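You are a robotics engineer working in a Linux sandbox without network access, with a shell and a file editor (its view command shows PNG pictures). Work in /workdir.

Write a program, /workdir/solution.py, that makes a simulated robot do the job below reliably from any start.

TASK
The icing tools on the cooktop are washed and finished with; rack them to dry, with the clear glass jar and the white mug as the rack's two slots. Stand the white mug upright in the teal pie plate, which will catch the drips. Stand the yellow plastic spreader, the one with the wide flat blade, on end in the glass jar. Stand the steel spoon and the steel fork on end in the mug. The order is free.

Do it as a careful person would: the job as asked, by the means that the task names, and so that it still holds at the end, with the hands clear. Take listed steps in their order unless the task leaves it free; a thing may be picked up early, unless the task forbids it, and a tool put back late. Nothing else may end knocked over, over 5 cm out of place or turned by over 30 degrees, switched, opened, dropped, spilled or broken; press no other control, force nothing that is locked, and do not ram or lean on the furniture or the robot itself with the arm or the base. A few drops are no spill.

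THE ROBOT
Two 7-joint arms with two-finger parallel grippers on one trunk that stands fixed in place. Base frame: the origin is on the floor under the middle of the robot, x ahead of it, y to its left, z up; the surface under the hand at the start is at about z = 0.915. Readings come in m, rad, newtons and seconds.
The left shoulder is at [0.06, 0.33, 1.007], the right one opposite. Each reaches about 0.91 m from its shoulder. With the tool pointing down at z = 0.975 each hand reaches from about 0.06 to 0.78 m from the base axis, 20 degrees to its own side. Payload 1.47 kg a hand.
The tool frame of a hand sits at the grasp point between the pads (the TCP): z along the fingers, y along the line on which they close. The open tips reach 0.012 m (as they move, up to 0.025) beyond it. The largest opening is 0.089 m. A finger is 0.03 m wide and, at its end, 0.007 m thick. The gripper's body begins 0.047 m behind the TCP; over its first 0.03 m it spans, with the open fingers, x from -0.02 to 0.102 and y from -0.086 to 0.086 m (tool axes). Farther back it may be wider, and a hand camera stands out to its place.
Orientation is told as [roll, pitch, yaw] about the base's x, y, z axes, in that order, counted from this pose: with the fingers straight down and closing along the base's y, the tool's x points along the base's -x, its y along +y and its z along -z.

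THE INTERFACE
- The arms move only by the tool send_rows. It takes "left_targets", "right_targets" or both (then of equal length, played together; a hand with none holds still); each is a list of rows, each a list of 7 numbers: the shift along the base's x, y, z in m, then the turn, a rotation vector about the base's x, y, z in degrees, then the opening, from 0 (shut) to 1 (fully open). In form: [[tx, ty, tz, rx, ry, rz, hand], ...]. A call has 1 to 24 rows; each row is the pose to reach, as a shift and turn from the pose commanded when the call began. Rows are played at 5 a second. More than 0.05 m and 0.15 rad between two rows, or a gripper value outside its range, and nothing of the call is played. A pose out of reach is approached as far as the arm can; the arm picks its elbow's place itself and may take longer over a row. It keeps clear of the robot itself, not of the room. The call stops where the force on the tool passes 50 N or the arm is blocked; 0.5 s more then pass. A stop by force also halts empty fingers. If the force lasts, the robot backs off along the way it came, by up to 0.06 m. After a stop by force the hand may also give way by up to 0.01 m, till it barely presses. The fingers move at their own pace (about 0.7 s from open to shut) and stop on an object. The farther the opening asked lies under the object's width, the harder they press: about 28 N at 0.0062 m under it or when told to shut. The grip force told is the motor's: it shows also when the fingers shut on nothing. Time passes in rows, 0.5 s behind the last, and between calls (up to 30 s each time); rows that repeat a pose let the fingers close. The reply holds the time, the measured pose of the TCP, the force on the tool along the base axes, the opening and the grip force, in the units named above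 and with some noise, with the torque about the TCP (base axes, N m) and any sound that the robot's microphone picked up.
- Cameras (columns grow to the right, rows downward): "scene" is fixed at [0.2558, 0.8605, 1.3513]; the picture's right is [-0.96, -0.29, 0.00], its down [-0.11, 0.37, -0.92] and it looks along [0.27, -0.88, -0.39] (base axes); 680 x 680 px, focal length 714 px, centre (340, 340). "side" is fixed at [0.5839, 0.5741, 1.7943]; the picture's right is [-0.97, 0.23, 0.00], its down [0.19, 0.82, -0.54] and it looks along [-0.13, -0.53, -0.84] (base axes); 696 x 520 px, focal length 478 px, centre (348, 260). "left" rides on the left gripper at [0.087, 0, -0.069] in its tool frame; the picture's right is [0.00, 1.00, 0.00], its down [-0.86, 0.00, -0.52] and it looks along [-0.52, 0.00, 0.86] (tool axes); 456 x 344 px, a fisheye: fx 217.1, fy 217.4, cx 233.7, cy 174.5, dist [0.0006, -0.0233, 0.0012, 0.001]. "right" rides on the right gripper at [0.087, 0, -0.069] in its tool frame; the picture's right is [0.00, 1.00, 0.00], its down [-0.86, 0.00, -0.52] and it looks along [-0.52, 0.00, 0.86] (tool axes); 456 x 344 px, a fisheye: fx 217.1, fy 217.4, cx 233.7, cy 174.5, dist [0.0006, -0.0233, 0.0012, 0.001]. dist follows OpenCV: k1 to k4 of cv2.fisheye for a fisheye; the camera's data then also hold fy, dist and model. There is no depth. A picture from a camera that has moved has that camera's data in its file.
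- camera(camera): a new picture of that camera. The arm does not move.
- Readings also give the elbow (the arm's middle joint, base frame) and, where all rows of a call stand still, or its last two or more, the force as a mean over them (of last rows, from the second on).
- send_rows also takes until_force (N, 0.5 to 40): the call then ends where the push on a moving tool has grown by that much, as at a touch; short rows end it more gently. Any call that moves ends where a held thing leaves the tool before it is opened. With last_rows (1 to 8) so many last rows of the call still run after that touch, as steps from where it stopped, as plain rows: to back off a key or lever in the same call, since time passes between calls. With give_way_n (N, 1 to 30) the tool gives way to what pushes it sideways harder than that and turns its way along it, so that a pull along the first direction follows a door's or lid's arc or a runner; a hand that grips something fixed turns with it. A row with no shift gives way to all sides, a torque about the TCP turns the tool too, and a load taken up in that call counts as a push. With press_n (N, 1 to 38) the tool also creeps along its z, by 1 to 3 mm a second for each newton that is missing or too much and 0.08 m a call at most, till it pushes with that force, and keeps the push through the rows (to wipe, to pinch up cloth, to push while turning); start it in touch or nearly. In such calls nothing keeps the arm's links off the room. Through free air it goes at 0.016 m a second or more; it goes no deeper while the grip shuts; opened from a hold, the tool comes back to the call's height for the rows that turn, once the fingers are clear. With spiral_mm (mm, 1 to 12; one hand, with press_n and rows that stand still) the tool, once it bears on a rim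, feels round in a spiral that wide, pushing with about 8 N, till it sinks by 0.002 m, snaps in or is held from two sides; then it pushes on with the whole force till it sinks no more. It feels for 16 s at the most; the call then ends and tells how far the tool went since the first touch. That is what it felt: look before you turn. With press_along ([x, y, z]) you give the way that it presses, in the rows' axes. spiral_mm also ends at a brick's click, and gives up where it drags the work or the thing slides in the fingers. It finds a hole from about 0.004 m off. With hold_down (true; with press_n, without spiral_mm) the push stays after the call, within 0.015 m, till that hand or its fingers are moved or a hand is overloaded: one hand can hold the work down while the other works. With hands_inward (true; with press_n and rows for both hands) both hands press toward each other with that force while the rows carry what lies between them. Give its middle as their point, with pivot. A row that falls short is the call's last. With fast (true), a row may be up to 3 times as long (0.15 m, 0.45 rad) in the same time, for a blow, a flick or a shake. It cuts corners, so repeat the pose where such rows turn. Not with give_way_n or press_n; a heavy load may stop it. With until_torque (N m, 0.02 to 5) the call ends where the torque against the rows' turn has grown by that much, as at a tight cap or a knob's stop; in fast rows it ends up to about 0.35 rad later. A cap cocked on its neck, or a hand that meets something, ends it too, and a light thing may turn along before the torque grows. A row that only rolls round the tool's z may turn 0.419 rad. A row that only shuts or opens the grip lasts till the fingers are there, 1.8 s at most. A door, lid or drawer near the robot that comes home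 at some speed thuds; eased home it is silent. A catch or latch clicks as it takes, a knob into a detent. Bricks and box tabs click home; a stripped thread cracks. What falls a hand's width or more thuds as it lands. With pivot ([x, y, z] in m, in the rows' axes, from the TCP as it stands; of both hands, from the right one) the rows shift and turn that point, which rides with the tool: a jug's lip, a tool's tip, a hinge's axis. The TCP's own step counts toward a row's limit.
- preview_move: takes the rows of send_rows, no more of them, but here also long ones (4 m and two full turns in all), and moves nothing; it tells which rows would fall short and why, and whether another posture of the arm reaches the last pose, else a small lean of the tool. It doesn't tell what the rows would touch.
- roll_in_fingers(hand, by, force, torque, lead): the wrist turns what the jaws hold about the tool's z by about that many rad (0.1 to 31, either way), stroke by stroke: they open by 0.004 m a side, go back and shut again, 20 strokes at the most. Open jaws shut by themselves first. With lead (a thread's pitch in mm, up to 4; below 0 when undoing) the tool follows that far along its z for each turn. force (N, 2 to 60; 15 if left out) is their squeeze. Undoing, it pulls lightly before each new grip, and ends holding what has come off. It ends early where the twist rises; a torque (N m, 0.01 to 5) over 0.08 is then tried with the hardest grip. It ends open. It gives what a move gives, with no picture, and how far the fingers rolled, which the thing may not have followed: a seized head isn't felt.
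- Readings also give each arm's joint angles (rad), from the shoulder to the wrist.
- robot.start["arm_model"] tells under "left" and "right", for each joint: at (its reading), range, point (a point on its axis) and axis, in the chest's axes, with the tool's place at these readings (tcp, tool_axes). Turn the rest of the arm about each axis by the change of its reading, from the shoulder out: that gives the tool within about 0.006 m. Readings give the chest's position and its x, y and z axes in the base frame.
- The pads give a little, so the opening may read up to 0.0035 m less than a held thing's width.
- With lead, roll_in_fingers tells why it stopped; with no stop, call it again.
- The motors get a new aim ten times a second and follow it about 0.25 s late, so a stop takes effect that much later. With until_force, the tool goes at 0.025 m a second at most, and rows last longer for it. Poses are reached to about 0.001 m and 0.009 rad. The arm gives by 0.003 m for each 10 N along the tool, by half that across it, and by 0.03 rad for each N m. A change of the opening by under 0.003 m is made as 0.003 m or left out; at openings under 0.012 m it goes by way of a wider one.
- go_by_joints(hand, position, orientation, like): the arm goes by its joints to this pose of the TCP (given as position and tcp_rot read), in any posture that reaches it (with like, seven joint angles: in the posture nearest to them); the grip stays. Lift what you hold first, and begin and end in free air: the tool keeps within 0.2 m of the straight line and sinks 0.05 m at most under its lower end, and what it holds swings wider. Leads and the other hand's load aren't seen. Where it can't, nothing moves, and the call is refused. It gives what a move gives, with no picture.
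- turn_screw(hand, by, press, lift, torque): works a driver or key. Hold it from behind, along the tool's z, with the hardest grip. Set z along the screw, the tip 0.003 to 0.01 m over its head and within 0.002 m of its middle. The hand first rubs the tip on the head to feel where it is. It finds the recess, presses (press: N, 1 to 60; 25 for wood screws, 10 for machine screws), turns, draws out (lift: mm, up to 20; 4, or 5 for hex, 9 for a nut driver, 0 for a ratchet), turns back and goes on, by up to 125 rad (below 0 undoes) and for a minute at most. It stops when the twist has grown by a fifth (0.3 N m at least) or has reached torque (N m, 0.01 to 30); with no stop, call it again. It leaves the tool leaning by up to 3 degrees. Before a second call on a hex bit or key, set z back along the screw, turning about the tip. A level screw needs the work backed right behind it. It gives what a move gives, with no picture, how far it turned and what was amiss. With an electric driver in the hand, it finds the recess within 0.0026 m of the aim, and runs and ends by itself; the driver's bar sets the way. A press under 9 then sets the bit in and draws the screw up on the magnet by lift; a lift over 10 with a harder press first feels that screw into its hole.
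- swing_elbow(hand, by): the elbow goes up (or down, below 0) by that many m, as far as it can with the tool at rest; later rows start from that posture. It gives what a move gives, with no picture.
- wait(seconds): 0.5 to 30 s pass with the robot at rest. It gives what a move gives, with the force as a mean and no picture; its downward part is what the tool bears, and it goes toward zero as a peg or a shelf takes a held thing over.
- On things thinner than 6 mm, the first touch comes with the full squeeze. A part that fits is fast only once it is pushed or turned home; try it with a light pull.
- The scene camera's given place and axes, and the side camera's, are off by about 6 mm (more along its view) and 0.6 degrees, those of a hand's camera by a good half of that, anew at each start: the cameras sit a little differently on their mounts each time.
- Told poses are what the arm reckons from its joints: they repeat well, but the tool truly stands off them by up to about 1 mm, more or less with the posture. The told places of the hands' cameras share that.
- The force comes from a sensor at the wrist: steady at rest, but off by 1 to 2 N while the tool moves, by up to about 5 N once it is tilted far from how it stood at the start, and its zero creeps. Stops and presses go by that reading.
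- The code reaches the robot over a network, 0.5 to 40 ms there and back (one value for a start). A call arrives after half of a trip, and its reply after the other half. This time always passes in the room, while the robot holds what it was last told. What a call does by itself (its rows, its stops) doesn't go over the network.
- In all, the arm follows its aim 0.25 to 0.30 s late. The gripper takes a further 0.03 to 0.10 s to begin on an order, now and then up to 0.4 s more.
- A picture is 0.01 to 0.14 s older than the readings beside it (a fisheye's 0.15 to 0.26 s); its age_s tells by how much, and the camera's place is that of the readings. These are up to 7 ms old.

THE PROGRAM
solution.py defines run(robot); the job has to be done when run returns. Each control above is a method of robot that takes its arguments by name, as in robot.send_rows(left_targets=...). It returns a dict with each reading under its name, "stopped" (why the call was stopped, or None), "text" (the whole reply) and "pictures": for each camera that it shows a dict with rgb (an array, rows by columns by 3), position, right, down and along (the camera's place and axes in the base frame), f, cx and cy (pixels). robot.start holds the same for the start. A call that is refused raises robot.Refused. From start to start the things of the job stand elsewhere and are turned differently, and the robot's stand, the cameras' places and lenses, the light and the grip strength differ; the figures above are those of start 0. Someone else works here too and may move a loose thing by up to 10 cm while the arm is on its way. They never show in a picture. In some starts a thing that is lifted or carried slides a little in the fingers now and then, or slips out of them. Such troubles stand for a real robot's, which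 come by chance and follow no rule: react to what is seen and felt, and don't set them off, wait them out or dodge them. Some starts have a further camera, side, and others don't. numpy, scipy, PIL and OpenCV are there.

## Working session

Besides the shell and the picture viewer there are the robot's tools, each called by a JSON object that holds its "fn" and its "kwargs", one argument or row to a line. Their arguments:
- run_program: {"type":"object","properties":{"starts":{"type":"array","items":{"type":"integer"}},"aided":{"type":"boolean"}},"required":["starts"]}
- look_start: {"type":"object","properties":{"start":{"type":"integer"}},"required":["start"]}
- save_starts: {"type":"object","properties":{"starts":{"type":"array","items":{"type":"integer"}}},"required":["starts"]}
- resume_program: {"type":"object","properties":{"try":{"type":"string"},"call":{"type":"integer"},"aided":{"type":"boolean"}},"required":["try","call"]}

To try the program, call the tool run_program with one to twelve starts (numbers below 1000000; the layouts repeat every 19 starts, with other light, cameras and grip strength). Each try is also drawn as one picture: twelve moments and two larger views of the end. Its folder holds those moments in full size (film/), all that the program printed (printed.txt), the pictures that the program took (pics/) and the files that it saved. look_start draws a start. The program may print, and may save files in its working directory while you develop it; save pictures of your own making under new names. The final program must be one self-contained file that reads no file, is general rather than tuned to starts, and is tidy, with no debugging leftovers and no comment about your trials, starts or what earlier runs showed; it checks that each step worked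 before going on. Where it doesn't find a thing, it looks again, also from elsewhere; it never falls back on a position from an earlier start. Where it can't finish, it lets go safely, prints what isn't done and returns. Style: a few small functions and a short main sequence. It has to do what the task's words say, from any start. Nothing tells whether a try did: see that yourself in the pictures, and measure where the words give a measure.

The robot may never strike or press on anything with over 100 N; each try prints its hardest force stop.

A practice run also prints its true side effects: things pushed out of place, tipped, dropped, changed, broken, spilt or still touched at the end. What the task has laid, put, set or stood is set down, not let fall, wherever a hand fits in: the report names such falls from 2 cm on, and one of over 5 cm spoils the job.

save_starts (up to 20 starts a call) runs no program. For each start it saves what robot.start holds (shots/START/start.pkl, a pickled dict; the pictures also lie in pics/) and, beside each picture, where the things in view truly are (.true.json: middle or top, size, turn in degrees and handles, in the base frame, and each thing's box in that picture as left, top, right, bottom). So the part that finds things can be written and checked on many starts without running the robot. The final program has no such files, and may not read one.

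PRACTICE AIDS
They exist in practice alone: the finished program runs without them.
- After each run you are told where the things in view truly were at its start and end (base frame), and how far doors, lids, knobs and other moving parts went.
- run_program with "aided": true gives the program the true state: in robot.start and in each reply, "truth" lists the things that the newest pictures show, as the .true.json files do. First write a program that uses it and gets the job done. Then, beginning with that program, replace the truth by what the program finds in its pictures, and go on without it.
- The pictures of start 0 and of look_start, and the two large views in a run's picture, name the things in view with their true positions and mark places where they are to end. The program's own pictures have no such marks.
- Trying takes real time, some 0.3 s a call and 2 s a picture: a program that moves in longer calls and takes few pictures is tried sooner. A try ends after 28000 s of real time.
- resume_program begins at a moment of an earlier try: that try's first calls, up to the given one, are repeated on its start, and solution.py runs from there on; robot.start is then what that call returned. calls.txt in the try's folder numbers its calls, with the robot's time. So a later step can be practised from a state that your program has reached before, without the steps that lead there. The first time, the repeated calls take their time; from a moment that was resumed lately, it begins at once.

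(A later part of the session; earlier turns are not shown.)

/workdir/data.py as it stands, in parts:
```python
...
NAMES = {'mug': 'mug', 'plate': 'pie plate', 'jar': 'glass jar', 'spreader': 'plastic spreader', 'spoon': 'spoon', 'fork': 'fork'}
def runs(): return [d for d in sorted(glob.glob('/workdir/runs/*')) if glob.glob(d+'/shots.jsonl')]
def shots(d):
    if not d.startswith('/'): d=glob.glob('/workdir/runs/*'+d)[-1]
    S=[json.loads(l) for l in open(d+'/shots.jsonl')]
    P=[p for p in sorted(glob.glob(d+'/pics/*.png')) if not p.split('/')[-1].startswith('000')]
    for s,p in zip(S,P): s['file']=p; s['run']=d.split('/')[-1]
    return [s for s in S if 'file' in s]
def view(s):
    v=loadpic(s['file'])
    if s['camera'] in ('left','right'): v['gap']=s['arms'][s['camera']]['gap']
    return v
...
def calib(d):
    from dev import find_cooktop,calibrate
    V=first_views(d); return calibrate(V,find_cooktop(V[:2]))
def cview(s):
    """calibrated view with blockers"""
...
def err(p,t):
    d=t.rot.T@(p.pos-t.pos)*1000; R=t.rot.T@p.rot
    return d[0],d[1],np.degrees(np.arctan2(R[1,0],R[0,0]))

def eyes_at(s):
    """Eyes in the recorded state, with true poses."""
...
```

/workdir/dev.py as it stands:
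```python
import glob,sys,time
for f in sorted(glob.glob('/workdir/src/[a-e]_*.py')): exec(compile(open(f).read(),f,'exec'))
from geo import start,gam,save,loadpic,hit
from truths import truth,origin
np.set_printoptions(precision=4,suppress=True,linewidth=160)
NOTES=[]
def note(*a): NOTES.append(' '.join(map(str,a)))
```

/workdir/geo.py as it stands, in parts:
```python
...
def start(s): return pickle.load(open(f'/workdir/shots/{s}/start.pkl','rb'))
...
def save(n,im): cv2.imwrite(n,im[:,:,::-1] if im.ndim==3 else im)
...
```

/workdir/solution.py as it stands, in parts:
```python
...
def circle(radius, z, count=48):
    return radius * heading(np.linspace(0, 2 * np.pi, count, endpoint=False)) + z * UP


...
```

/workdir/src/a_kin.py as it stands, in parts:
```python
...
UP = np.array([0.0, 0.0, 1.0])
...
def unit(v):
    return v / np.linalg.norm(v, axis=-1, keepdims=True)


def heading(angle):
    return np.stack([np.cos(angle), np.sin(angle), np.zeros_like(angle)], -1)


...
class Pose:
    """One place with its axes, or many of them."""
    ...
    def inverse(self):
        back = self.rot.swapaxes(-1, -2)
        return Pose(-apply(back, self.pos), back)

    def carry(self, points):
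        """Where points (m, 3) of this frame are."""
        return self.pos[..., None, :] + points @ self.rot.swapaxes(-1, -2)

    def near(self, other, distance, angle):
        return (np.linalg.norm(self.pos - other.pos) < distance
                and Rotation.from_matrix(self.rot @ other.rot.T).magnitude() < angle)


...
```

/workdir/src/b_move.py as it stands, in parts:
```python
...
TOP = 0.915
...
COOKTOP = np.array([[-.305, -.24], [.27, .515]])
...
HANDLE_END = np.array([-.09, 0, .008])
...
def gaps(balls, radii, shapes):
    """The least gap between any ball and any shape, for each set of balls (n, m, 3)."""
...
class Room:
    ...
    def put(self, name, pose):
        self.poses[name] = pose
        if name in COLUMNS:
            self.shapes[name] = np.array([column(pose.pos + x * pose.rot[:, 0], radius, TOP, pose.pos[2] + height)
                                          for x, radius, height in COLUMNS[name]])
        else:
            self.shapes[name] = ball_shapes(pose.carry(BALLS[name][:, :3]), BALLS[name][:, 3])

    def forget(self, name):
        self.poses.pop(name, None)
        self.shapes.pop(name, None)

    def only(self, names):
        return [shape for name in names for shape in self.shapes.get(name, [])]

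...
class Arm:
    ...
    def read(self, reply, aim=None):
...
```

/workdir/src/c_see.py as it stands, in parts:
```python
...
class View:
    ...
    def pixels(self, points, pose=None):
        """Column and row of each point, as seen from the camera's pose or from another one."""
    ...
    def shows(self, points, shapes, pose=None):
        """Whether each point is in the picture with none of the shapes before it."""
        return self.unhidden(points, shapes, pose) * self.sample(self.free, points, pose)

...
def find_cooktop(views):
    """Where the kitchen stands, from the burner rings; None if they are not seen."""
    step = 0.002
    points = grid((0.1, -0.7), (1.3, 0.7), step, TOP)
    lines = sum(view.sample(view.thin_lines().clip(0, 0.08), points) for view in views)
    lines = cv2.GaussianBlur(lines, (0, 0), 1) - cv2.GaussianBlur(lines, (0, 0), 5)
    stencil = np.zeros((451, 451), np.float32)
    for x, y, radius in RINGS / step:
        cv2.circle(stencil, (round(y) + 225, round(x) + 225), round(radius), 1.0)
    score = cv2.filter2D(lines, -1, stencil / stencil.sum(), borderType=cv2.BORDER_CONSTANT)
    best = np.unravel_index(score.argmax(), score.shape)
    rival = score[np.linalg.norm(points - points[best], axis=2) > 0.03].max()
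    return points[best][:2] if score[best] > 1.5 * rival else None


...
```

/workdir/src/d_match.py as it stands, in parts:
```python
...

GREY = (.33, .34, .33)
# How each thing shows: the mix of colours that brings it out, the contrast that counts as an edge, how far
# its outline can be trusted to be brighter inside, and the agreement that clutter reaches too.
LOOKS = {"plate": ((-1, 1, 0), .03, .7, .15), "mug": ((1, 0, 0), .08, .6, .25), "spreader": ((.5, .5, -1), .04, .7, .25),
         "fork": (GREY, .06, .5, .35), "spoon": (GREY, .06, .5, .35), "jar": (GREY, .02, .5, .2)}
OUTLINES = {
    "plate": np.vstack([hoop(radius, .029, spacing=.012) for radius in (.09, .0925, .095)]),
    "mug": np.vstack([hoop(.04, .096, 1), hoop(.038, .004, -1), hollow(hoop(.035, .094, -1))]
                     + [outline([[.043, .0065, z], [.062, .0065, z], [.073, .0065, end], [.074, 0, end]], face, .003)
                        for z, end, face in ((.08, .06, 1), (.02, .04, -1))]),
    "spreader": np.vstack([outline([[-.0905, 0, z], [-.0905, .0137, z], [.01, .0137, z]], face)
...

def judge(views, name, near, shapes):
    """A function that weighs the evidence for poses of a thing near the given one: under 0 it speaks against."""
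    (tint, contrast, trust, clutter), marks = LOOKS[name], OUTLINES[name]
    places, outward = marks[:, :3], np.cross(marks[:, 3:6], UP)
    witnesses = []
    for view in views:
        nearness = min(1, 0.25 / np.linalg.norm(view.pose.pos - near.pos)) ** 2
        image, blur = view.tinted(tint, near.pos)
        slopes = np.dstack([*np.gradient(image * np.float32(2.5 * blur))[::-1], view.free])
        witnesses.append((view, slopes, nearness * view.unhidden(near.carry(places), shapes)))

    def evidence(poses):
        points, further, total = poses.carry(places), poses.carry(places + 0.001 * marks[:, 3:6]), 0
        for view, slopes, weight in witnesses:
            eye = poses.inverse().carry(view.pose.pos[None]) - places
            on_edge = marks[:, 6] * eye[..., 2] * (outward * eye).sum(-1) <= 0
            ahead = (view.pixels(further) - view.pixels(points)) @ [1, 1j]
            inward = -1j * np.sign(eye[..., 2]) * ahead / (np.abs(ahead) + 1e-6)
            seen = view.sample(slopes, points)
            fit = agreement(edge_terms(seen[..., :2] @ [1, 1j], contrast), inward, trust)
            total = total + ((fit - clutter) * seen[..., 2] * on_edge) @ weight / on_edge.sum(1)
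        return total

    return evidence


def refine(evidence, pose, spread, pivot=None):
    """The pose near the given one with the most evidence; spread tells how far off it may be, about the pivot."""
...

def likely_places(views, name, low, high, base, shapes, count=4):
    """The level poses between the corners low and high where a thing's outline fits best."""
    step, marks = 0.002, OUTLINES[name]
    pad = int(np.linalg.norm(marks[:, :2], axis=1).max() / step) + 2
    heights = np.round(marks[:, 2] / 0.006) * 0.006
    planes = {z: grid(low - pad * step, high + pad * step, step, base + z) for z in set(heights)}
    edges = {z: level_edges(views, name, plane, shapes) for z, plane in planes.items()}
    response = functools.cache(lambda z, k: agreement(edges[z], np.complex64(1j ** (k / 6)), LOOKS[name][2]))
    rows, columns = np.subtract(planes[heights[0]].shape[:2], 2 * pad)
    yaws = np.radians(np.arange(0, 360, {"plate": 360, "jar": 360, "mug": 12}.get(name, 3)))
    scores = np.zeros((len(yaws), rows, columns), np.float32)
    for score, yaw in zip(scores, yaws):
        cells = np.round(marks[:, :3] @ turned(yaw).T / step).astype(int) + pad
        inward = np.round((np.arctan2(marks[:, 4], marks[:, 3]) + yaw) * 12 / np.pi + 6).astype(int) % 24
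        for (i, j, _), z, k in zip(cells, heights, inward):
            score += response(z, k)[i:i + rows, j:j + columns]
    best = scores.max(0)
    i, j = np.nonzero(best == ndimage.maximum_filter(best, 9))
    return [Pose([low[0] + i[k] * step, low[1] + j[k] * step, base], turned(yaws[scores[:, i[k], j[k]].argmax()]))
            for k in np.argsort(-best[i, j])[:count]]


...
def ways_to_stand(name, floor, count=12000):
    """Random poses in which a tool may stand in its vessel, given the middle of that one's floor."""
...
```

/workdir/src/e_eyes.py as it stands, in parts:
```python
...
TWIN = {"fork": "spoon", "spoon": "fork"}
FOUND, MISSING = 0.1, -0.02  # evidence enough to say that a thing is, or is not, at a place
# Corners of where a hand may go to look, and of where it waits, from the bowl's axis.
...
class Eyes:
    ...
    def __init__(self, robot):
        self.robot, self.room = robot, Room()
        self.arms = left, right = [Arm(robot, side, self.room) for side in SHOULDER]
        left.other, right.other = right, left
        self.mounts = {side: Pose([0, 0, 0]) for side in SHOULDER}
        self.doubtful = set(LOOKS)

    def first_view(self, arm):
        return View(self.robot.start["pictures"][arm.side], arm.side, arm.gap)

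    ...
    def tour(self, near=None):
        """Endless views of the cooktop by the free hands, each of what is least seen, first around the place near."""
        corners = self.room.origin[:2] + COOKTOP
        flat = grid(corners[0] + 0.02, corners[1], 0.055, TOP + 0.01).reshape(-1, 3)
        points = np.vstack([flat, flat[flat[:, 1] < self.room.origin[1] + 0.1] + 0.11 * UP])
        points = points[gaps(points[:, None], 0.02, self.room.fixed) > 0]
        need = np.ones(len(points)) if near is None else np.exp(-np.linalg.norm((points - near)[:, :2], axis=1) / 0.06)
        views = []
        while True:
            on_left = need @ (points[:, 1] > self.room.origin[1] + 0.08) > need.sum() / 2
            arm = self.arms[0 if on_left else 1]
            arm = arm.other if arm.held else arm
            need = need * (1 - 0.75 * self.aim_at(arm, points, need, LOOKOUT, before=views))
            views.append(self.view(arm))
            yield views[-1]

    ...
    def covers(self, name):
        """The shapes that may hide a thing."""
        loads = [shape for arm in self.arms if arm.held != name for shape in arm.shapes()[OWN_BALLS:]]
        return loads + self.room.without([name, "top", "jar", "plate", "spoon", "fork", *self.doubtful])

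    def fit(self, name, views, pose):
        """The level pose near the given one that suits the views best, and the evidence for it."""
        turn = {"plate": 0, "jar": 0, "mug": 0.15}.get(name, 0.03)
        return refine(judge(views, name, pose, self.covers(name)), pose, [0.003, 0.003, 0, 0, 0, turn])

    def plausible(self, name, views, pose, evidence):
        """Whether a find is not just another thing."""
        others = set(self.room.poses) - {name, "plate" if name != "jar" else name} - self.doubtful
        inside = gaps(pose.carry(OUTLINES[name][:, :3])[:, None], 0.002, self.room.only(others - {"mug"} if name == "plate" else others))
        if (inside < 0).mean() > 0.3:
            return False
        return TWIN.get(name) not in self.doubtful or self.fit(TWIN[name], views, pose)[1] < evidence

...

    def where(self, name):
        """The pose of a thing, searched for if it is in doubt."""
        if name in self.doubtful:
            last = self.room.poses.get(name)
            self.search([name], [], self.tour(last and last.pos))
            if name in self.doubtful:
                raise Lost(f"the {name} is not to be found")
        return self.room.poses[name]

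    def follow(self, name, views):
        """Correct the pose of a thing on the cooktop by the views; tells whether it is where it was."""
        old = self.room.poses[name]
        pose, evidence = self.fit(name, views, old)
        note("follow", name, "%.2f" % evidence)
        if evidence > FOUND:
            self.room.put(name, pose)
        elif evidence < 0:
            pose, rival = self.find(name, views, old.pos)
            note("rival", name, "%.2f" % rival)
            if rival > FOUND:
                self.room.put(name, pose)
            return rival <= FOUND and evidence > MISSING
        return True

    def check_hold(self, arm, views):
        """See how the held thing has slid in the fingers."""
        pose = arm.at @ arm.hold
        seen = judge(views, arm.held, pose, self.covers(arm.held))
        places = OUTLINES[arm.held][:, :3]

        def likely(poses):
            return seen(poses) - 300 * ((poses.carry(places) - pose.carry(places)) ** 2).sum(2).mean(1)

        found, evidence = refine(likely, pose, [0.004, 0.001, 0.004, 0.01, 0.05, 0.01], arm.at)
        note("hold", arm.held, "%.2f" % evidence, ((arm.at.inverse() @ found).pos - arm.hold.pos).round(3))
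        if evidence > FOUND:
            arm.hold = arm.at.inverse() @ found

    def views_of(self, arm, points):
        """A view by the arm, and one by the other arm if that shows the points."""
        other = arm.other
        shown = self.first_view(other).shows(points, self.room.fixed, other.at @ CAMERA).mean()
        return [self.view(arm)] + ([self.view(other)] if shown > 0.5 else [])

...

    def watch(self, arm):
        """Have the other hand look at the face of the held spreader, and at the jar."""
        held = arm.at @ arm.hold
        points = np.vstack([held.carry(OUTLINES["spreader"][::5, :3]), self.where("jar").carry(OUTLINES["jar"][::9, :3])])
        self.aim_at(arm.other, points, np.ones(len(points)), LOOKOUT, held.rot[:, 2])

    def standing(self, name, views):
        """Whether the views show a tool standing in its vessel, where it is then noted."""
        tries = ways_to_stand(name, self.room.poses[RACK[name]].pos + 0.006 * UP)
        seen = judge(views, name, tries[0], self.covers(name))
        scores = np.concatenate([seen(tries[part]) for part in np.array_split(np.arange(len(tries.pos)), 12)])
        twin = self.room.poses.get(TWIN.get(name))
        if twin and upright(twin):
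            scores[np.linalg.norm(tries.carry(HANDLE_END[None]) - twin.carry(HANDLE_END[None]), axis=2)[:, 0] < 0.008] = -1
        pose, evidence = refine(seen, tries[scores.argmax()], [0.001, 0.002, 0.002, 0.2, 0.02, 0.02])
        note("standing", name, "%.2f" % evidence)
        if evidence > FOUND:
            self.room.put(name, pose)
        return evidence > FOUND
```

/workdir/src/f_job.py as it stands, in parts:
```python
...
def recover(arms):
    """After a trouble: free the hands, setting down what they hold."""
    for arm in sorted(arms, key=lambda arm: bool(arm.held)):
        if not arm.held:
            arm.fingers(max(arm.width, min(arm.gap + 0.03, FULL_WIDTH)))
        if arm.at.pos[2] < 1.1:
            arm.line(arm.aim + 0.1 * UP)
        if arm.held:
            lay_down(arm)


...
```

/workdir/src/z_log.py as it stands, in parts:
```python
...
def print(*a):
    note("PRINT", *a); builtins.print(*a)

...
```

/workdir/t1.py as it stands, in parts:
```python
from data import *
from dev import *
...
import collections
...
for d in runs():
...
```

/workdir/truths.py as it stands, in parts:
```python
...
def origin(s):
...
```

```bash
cd /workdir && sed -i 's/score\[best\] > 1.5 \* rival/score[best] > 1.8 * rival/' src/c_see.py && sed -i 's/return calibrate(V,find_cooktop(V\[:2\]))/from truths import origin; return calibrate(V,origin(number(d))+.003)/' data.py && time python3 t1.py; python3 -c "
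from geo import *
from truths import origin
for s in range(20): d=start(s); print(s,(np.array(d['left_position'])-np.r_[origin(s),0]).round(2),(np.array(d['right_position'])-np.r_[origin(s),0]).round(2),np.round(d['right_tcp_rot'],1))" | paste - -
```

```text
('mug', None) 56 ev [0.03 0.1  0.22] fake [-0.16 -0.09 -0.02  0.02] err [ 1.4  3.6  3.1 36.9] ['006_start49/021_right.png', '006_start38/142_left.png']
('spreader', None) 31 ev [0.1  0.27 0.32] fake [-0.17 -0.12 -0.05  0.  ] err [ 2.6 10.3  0.4  2. ] ['006_start41/056_left.png', '006_start40/050_left.png']
('jar', 'spreader') 20 ev [0.06 0.07 0.11] fake [-0.09 -0.03  0.    0.03] err [1.8 3.7 0.  0. ] ['006_start44/078_right.png', '006_start41/175_right.png']
('jar', None) 10 ev [0.06 0.09 0.12] fake [-0.05 -0.03 -0.    0.01] err [1.5 2.1 0.  0. ] ['006_start43/087_right.png', '005_start28/086_right.png']
('plate', 'mug') 24 ev [0.07 0.12 0.18] fake [-0.06 -0.04 -0.    0.01] err [2.4 6.2 0.  0. ] ['005_start21/099_right.png', '005_start21/104_right.png']
('spoon', None) 34 ev [-0.05  0.21  0.3 ] fake [-0.26 -0.2  -0.06  0.05] err [1.2 4.6 0.3 3.1] ['006_start44/099_left.png', '006_start44/095_left.png']
('mug', 'spoon') 18 ev [-0.06  0.07  0.13] fake [-0.15 -0.06 -0.01  0.07] err [ 1.   2.5  4.5 39.2] ['006_start38/138_left.png', '006_start40/184_left.png']
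('fork', None) 28 ev [0.13 0.29 0.42] fake [-0.29 -0.18 -0.05  0.04] err [1.2 3.  0.3 0.6] ['006_start44/139_left.png', '006_start44/143_left.png']
('mug', 'fork') 24 ev [0.01 0.07 0.12] fake [-0.12 -0.04  0.01  0.01] err [ 2.1  7.8  5.1 25.4] ['006_start42/148_left.png', '005_start20/152_left.png']
0 [-0.3   0.25  1.18] [-0.3  -0.05  1.21] [ 0. -0.  0.]	1 [-0.35  0.23  1.15] [-0.34 -0.02  1.21] [0. 0. 0.]
2 [-0.4   0.2   1.16] [-0.4  -0.09  1.17] [ 0.  0. -0.]	3 [-0.19  0.25  1.23] [-0.23 -0.05  1.25] [0. 0. 0.]
4 [-0.39  0.27  1.22] [-0.41 -0.02  1.15] [ 0.  0. -0.]	5 [-0.29  0.25  1.21] [-0.33 -0.05  1.23] [0. 0. 0.]
6 [-0.35  0.23  1.16] [-0.35 -0.04  1.19] [0. 0. 0.]	7 [-0.36  0.24  1.25] [-0.31 -0.02  1.19] [0. 0. 0.]
8 [-0.29  0.26  1.18] [-0.32 -0.04  1.15] [ 0.  0. -0.]	9 [-0.29  0.25  1.19] [-0.32 -0.04  1.16] [0. 0. 0.]
10 [-0.3   0.28  1.19] [-0.31 -0.    1.19] [0. 0. 0.]	11 [-0.47  0.28  1.16] [-0.6  -0.48  1.16] [0. 0. 0.]
12 [-0.3   0.3   1.19] [-0.31 -0.02  1.19] [-0.  0. -0.]	13 [-0.29  0.25  1.16] [-0.3   0.01  1.22] [0. 0. 0.]
14 [-0.35  0.29  1.23] [-0.36 -0.02  1.21] [0. 0. 0.]	15 [-0.31  0.27  1.17] [-0.29 -0.03  1.16] [ 0. -0. -0.]
16 [-0.3   0.29  1.21] [-0.33 -0.05  1.21] [0. 0. 0.]	17 [-0.24  0.27  1.2 ] [-0.25  0.01  1.22] [0. 0. 0.]
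18 [-0.34  0.32  1.19] [-0.36  0.03  1.16] [0. 0. 0.]	19 [-0.32  0.29  1.25] [-0.3  -0.05  1.18] [-0. -0. -0.]
real	0m17.260s
user	0m17.682s
sys	0m1.837s
```

```bash
cd /workdir && cat > t1.py <<'E'
from data import *
from dev import *
import collections
rng=np.random.default_rng(1); out=collections.defaultdict(list)
def a_share(e,n,V,T):
    p,ev=e.fit(n,V,T); L=LOOKS[n]; LOOKS[n]=(*L[:3],L[3]+1); sh=ev-judge(V,n,T,e.covers(n))(p[None] if 0 else Pose(p.pos[None],p.rot[None]))[0]; LOOKS[n]=L
    return ev/(sh+1e-6)+L[3],sh,p
for d in runs():
    S=shots(d)
    for s in S:
        if s['camera']=='scene': continue
        e=eyes_at(s); V=[cview(s)]
        for n in ([s['tag'].split()[1]] if s['tag'].startswith('confirm') else list(e.room.poses) if s['tag']=='survey' else []):
            if n not in e.room.poses: continue
            T=e.room.poses[n]; a,sh,p=a_share(e,n,V,T+rng.normal(0,.002,3)*[1,1,0])
            if sh<.2: continue
            f,fs,_=a_share(e,n,V,T+rng.uniform(.04,.1)*heading(rng.uniform(0,7)))
            out[n,s['tag'][:4],s['arms'][s['camera']]['held']].append((a,sh,f if fs>.2 else 0,np.hypot(*err(p,T)[:2])))
for k in sorted(out,key=str):
    A=np.array(out[k]); print(str(k).ljust(32),len(A),'a',np.percentile(A[:,0],[0,10,50]).round(2),'share',np.percentile(A[:,1],[10,50]).round(2),'fake',np.percentile(A[:,2],[50,90,100]).round(2),'err',np.percentile(A[:,3],[50,90,100]).round(1))
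E
time python3 t1.py
```

```text
('fork', 'conf', None)           28 a [0.48 0.65 0.8 ] share [0.86 1.  ] fake [0.09 0.17 0.37] err [1.3 2.5 3. ]
('fork', 'surv', None)           67 a [0.4  0.62 0.71] share [0.23 0.45] fake [0.07 0.25 0.49] err [1.9 4.2 6.9]
('jar', 'conf', 'spreader')      20 a [0.37 0.4  0.48] share [0.22 0.52] fake [0.08 0.12 0.26] err [1.8 3.1 4.2]
('jar', 'conf', None)            10 a [0.29 0.35 0.39] share [0.62 0.63] fake [0.14 0.18 0.18] err [1.4 2.8 3.9]
('jar', 'surv', None)            104 a [0.06 0.21 0.42] share [0.28 0.45] fake [0.09 0.17 0.29] err [ 1.7  4.5 10.2]
('mug', 'conf', 'fork')          21 a [0.35 0.42 0.61] share [0.23 0.46] fake [0.11 0.2  0.26] err [2.  3.7 8. ]
('mug', 'conf', 'spoon')         17 a [0.11 0.38 0.51] share [0.34 0.61] fake [0.07 0.17 0.21] err [1.2 2.6 3.2]
('mug', 'conf', None)            55 a [0.29 0.42 0.53] share [0.66 0.82] fake [0.11 0.18 0.26] err [1.5 3.2 4.2]
('mug', 'surv', None)            87 a [0.26 0.44 0.66] share [0.26 0.46] fake [0.1  0.17 0.27] err [1.6 3.4 8.2]
('plate', 'conf', 'mug')         24 a [0.3  0.39 0.45] share [0.45 0.56] fake [0.06 0.11 0.12] err [2.4 5.1 6.4]
('plate', 'surv', None)          102 a [0.29 0.39 0.5 ] share [0.24 0.39] fake [0.07 0.12 0.24] err [ 3.5  5.8 12.1]
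('spoon', 'conf', None)          34 a [0.3  0.58 0.67] share [0.82 1.  ] fake [0.07 0.22 0.25] err [1.3 2.8 4.4]
('spoon', 'surv', None)          60 a [0.45 0.52 0.65] share [0.25 0.42] fake [0.06 0.19 0.4 ] err [ 3.1  8.1 11.6]
('spreader', 'conf', None)       31 a [0.48 0.53 0.65] share [0.58 1.  ] fake [0.03 0.15 0.28] err [ 3.   5.9 10.2]
('spreader', 'surv', None)       64 a [0.4  0.47 0.6 ] share [0.24 0.44] fake [0.05 0.21 0.34] err [2.6 5.  7.7]
real	0m57.181s
user	0m50.853s
sys	0m8.581s
```

```bash
cd /workdir && python3 - <<'E'
s=open('src/d_match.py').read()
s=s.replace('''((-1, 1, 0), .03, .7, .15), "mug": ((1, 0, 0), .08, .6, .25), "spreader": ((.5, .5, -1), .04, .7, .25),''','''((-1, 1, 0), .03, .7, .2), "mug": ((1, 0, 0), .08, .6, .24), "spreader": ((.5, .5, -1), .04, .7, .3),''')
s=s.replace('''.06, .5, .35), "spoon": (GREY, .06, .5, .35), "jar": (GREY, .02, .5, .2)}''','''.06, .5, .33), "spoon": (GREY, .06, .5, .33), "jar": (GREY, .02, .5, .21)}''')
s=s.replace('''{"plate": 360, "jar": 360, "mug": 12}.get(name, 3)''','''360 if name in ROUND else 3''')
s=s.replace('''GREY = (''','''ROUND = ("plate", "jar")
GREY = (''')
s=s.replace('''def judge(views, name, near, shapes):''','''def judge(views, name, near, shapes, pull=300):''')
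s=s.replace('''        points, further, total = poses.carry(places), poses.carry(places + 0.001 * marks[:, 3:6]), 0
''','''        points, further = poses.carry(places), poses.carry(places + 0.001 * marks[:, 3:6])
        total = -pull * ((points - near.carry(places)) ** 2).sum(2).mean(1)
''')
open('src/d_match.py','w').write(s)
s=open('src/e_eyes.py').read()
s=s.replace('''FOUND, MISSING = 0.1, -0.02  # evidence enough to say that a thing is, or is not, at a place''','''# Evidence enough to find a thing anew, to see that it is where it was, and to see that it is gone.
FOUND, STILL_THERE, GONE = 0.15, 0.03, -0.04''')
s=s.replace('''        self.doubtful = set(LOOKS)
''','''        self.doubtful, self.rechecked = set(LOOKS), set()
''')
s=s.replace('''        turn = {"plate": 0, "jar": 0, "mug": 0.15}.get(name, 0.03)
        return refine(judge(views, name, pose, self.covers(name)), pose, [0.003, 0.003, 0, 0, 0, turn])''','''        spread = [0.003, 0.003, 0, 0, 0, 0 if name in ROUND else 0.03]
        return refine(judge(views, name, pose, self.covers(name)), pose, spread)''')
a=s.index("    def plausible("); b=s.index("    def where(")
s=s[:a]+'''    def mistaken(self, name, views, pose, evidence):
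        """Whether what was found is really another thing."""
        others = set(self.room.poses) - self.doubtful - ({"plate"} if name != "jar" else set())
        if name != "plate" and (gaps(pose.carry(OUTLINES[name][:, :3])[:, None], 0.002, self.room.only(others)) < 0).mean() > 0.3:
            return True
        return TWIN.get(name) in self.doubtful and self.fit(TWIN[name], views, pose)[1] > evidence

    def find(self, name, views):
        """Note a thing that is in doubt, if the views show it anywhere on the cooktop."""
        places = likely_places(views, name, *self.room.origin[:2] + COOKTOP, self.covers(name))
        for pose, evidence in sorted((self.fit(name, views, pose) for pose in places), key=lambda fit: -fit[1]):
            note("find", name, len(views), "%.2f" % evidence, pose.pos.round(3))
            if evidence > FOUND and not self.mistaken(name, views, pose, evidence):
                unmoved = name in self.room.poses and pose.near(self.room.poses[name], 0.01, 0.3)
                (self.rechecked.add if unmoved else self.rechecked.discard)(name)
                self.doubtful.remove(name)
                self.room.put(name, pose)
                return

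    def search(self, names, views, tour):
        """Find the things in the views, taking more of them as needed."""
        for _ in range(6):
            for name in names:
                if name in self.doubtful:
                    self.find(name, views)
            if not self.doubtful.intersection(names):
                return
            views.append(next(tour))

'''+s[b:]
s=s.replace('''            last = self.room.poses.get(name)
            self.search([name], [], self.tour(last and last.pos))
''','''            tour = self.tour(self.room.poses.get(name))
            self.search([name], [next(tour), next(tour)], tour)
''')
s=s.replace("(points - near)[:, :2]","(points - near.pos)[:, :2]").replace("first around the place near","first around the pose near")
a=s.index("    def follow("); b=s.index("    def check_hold(")
s=s[:a]+'''    def follow(self, name, views):
        """Correct a thing's pose by the views, or else doubt it; tells whether it is about where it was."""
        old = self.room.poses[name]
        pose, evidence = self.fit(name, views, old)
        note("follow", name, "%.2f" % evidence, (pose.pos - old.pos).round(3))
        if evidence > STILL_THERE:
            self.room.put(name, pose)
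            return pose.near(old, 0.012, 0.2)
        if name not in self.rechecked or evidence < GONE:
            self.doubtful.add(name)
        return name not in self.doubtful

'''+s[b:]
a=s.index("        seen = judge(views, arm.held"); b=s.index('        note("hold"')
s=s[:a]+'''        found, evidence = refine(judge(views, arm.held, pose, self.covers(arm.held)), pose,
                                 [0.004, 0.001, 0.004, 0.01, 0.05, 0.01], arm.at)
'''+s[b:]
s=s.replace('''        if evidence > FOUND:
            arm.hold =''','''        if evidence > STILL_THERE:
            arm.hold =''')
a=s.index("        old = self.room.poses[name]\n        points = old"); b=s.index("    def watch(")
s=s[:a]+'''        if not arm.held:
            return self.follow(name, [self.view(arm)])
        views = self.views_of(arm, self.room.poses[name])
        self.check_hold(arm, views)
        return self.follow(name, views)

'''+s[b:]
s=s.replace('''    def views_of(self, arm, points):
        """A view by the arm, and one by the other arm if that shows the points."""
        other = arm.other
        shown = self.first_view(other).shows(points, self.room.fixed, other.at @ CAMERA).mean()
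        return [self.view(arm)] + ([self.view(other)] if shown > 0.5 else [])''','''    def views_of(self, arm, pose):
        """A view by the arm, and one by the other arm if that shows the place."""
        other = arm.other
        shown = self.first_view(other).shows(pose.carry(OUTLINES["mug"][:, :3]), self.room.fixed, other.at @ CAMERA)
        return [self.view(arm)] + ([self.view(other)] if shown.mean() > 0.5 else [])''')
s=s.replace("seen = judge(views, name, tries[0], self.covers(name))","seen = judge(views, name, tries[0], self.covers(name), pull=0)")
open('src/e_eyes.py','w').write(s)
s=open('src/d_match.py').read()
s=s.replace("low, high, base, shapes, count=4","low, high, shapes, count=4").replace("base + z","TOP + z").replace("j[k] * step, base]","j[k] * step, TOP]")
open('src/d_match.py','w').write(s)
E
cat > t2.py <<'E'
from data import *
from dev import *
import collections
MID={'mug':[.018,0,.047],'spreader':[0,0,.008],'spoon':[0,0,.009],'fork':[0,0,.011]}
out=collections.defaultdict(list)
for d in runs()[4:]:
    S=shots(d)
    for i,s in enumerate(S):
        if not s['tag'].startswith('hold') or not s['arms'][s['camera']]['held']: continue
        n=s['tag'].split()[1]; two=S[i+1]['tag']==s['tag'] and S[i+1]['camera']!=s['camera'] and not S[i+1]['arms'][S[i+1]['camera']]['held']
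        if two: s2=S[i+1]
        e=eyes_at(s2 if two else s); arm=[a for a in e.arms if a.held][0]; V=[cview(s)]+([cview(s2)] if two else [])
        if NAMES[n] not in s['seen']: continue
        c=arm.at.inverse().carry(np.array([s['truth'][NAMES[n]]['centre']]))[0]
        b=c-arm.hold.carry(np.array([MID[n]]))[0]; h=arm.hold; e.check_hold(arm,V); a=c-arm.hold.carry(np.array([MID[n]]))[0]
        out[n,two].append((float(NOTES[-1].split()[2]),np.linalg.norm(b)*1000,np.linalg.norm(a)*1000,np.degrees(Rotation.from_matrix(h.rot.T@arm.hold.rot).magnitude())))
for k,L in out.items():
    print(k,' '.join('%.2f:%.0f>%.0f(%.0f)'%l for l in sorted(L,key=lambda l:-max(l[1:3]))[:14]),'| min ev',np.percentile([l[0] for l in L],[0,20,50]).round(2))
E
time python3 t2.py
cat > t3.py <<'E'
from data import *
from dev import *
ims=[]
for d in runs()[4:]:
    S=shots(d); F=[s for s in S if s['tag']=='final' and s['camera']!='scene']; e=eyes_at(F[-1]); V=[cview(s) for s in F]; line=d[-7:]; t0=time.time()
    for n in('spreader','spoon','fork'):
        e.room.forget(n); ok=e.standing(n,V); line+=' | '+NOTES[-1][9:]
        if ok:
            P=e.room.poses[n]; line+=' err %.0f tilt %.0f/%d'%(1000*np.linalg.norm(P.carry(np.array([[0,0,.009]]))[0]-F[-1]['truth'][NAMES[n]]['centre']),np.degrees(np.arcsin(abs(P.rot[2,0]))),F[-1]['truth'][NAMES[n]]['tilt'])
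    # empty vessels
    F=[s for s in S if s['tag']=='survey' and s['camera']!='scene'][3:5]; e2=eyes_at(F[-1]); V2=[cview(s) for s in F]
    for n in('spreader','spoon','fork'): e2.standing(n,V2); line+=' '+NOTES[-1].split()[-1]
    print(line,'%.1f'%(time.time()-t0))
    im=(V[0].colour*255).astype(np.uint8).copy()
    for n,c in(('spreader',(255,0,0)),('spoon',(0,255,0)),('fork',(0,0,255))):
        if n in e.room.poses:
            for p in V[0].pixels(e.room.poses[n].carry(OUTLINES[n][:,:3])): cv2.circle(im,p.round().astype(int),1,c,-1)
    ims.append(im[:260])
save('viz/o.jpg',np.vstack([np.hstack(ims[:4]),np.hstack(ims[4:8])]))
E
time python3 t3.py
```

```text
('spreader', False) 0.08:0>6(2) 0.07:0>5(3) 0.10:1>4(2) 0.12:2>4(1) 0.29:0>4(5) 0.07:1>4(3) 0.08:1>3(2) 0.10:1>3(1) 0.05:1>3(0) | min ev [0.05 0.07 0.08]
('spreader', True) 0.20:11>2(9) 0.56:6>1(1) 0.30:2>6(3) 0.21:5>2(5) 0.19:1>5(2) 0.22:2>4(2) 0.34:4>2(1) 0.42:4>2(3) 0.43:2>3(2) 0.28:1>3(1) 0.54:2>3(1) 0.43:3>2(1) 0.23:1>3(2) 0.55:3>2(1) | min ev [0.19 0.26 0.5 ]
('mug', False) 0.28:5>2(1) -0.02:4>4(0) 0.08:1>4(2) 0.14:4>1(1) 0.14:1>3(1) 0.12:3>1(1) 0.14:1>3(1) 0.10:3>2(1) 0.11:3>2(1) 0.08:1>2(1) 0.29:2>1(1) 0.05:1>1(1) 0.04:1>1(1) 0.15:1>1(1) | min ev [-0.02  0.08  0.13]
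('spoon', False) 0.01:12>12(0) 0.12:6>11(2) -0.02:7>7(0) -0.02:7>7(0) 0.08:6>7(2) -0.02:7>7(0) -0.05:6>6(0) 0.20:1>5(2) 0.07:5>5(3) 0.23:0>4(4) 0.15:1>4(3) 0.20:0>4(2) 0.13:1>4(1) 0.11:3>3(3) | min ev [-0.05 -0.02  0.1 ]
('fork', False) 0.17:1>7(1) 0.20:1>5(7) 0.10:1>4(4) 0.23:1>4(2) 0.14:4>3(3) 0.12:2>4(2) 0.27:1>4(2) 0.29:1>3(1) 0.04:1>3(1) 0.03:3>3(0) 0.13:3>1(3) 0.10:1>2(2) 0.27:1>2(2) 0.25:1>2(1) | min ev [-0.08  0.04  0.15]
start38 | spreader 0.55 err 1 tilt 90/90 | spoon 0.10 | fork 0.12 -0.19 0.06 0.07 2.4
start40 | spreader 0.66 err 1 tilt 89/90 | spoon 0.20 err 5 tilt 58/54 | fork 0.19 err 14 tilt 65/61 -0.16 0.08 0.07 2.4
start41 | spreader 0.56 err 2 tilt 88/90 | spoon 0.17 err 6 tilt 67/58 | fork 0.21 err 36 tilt 86/72 -0.13 0.06 0.04 2.4
start42 | spreader 0.42 err 4 tilt 89/90 | spoon 0.06 | fork 0.05 -0.30 0.06 0.13 2.3
start43 | spreader 0.44 err 2 tilt 89/90 | spoon 0.17 err 16 tilt 75/58 | fork 0.13 -0.18 0.08 0.04 2.5
start44 | spreader 0.58 err 4 tilt 89/90 | spoon 0.16 err 10 tilt 58/57 | fork 0.23 err 44 tilt 76/75 -0.07 0.02 0.03 2.5
start47 | spreader 0.62 err 3 tilt 89/91 | spoon 0.07 | fork 0.07 -0.11 0.05 0.14 2.3
start49 | spreader 0.44 err 8 tilt 85/90 | spoon 0.14 | fork 0.13 -0.26 0.10 0.12 2.7
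real	0m5.427s
user	0m6.733s
sys	0m0.367s

real	0m21.623s
user	0m20.178s
sys	0m3.016s
```

View /workdir/viz/o.jpg

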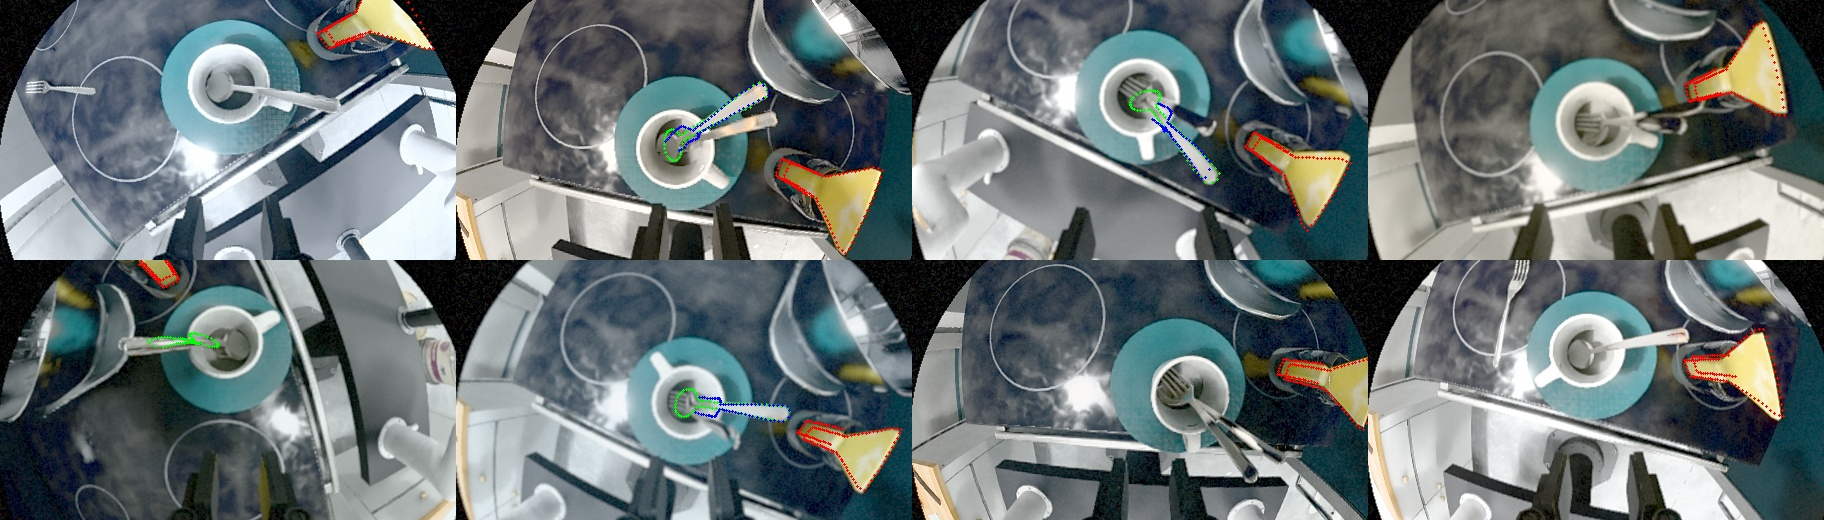

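```bash
cd /workdir && cat > t3.py <<'E'
from data import *
from dev import *
H=OUTLINES['fork']; H=H[H[:,0]<0]
variants={'grey':(GREY,.06,.5,.3),'greyU':(GREY,.04,0,.3),'teal':((1,-1,0),.03,.8,.15),'tealU':((1,-1,0),.03,.4,.15),'R':((1,0,0),.05,.2,.3)}
res={k:[[],[]] for k in variants}
for d in runs()[4:]:
    S=shots(d); F=[s for s in S if s['tag']=='final' and s['camera']!='scene']; e=eyes_at(F[-1]); V=[cview(s) for s in F]; m=e.room.poses['mug']
    T=F[-1]['truth']; bear=[unit((np.array(T[n]['centre'])-m.pos)*[1,1,0]) for n in('spoon','fork') if T[n]['tilt']>30]
    yaws=[np.radians(T[n]['yaw'])+np.pi for n in('spoon','fork') if T[n]['tilt']>30]
    tries=ways_to_stand('fork',m.pos+.006*UP); end=unit((tries.carry(HANDLE_END[None])[:,0]-m.pos)*[1,1,0])
    lean=(-tries.rot[:,:,0]*end).sum(1)>.1
    pos=(end@heading(yaws[0])>.7)&lean; neg=(np.max([end@heading(y) for y in yaws],0)<.5)&lean
    for k,L in variants.items():
        LOOKS['h']=L; OUTLINES['h']=H; j=judge(V,'h',tries[0],e.covers('fork'),0); sc=np.concatenate([j(tries[p]) for p in np.array_split(np.arange(12000),12)])
        for q,msk in enumerate((pos,neg)):
            res[k][q].append(refine(j,tries[np.where(msk,sc,-1).argmax()],[.001,.002,.002,.2,.02,.02])[1])
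for k in res: print(k.ljust(6),np.round(res[k][0],2),np.round(res[k][1],2))
E
time python3 t3.py
```

```text
grey   [0.26 0.42 0.5  0.12 0.34 0.47 0.19 0.29] [-0.05  0.   -0.06 -0.01 -0.06  0.07  0.27 -0.09]
greyU  [0.4  0.49 0.49 0.24 0.49 0.52 0.43 0.31] [ 0.17 -0.03  0.23  0.07  0.19  0.18  0.33  0.1 ]
teal   [0.26 0.5  0.45 0.18 0.36 0.43 0.16 0.31] [0.26 0.08 0.01 0.01 0.11 0.25 0.28 0.09]
tealU  [0.24 0.48 0.44 0.16 0.33 0.42 0.15 0.28] [ 0.08  0.12 -0.02 -0.01  0.07  0.2   0.26  0.04]
R      [0.3  0.46 0.55 0.22 0.38 0.51 0.28 0.33] [ 0.17  0.    0.14 -0.04  0.08 -0.02  0.34 -0.04]
real	0m10.030s
user	0m10.685s
sys	0m0.314s
```

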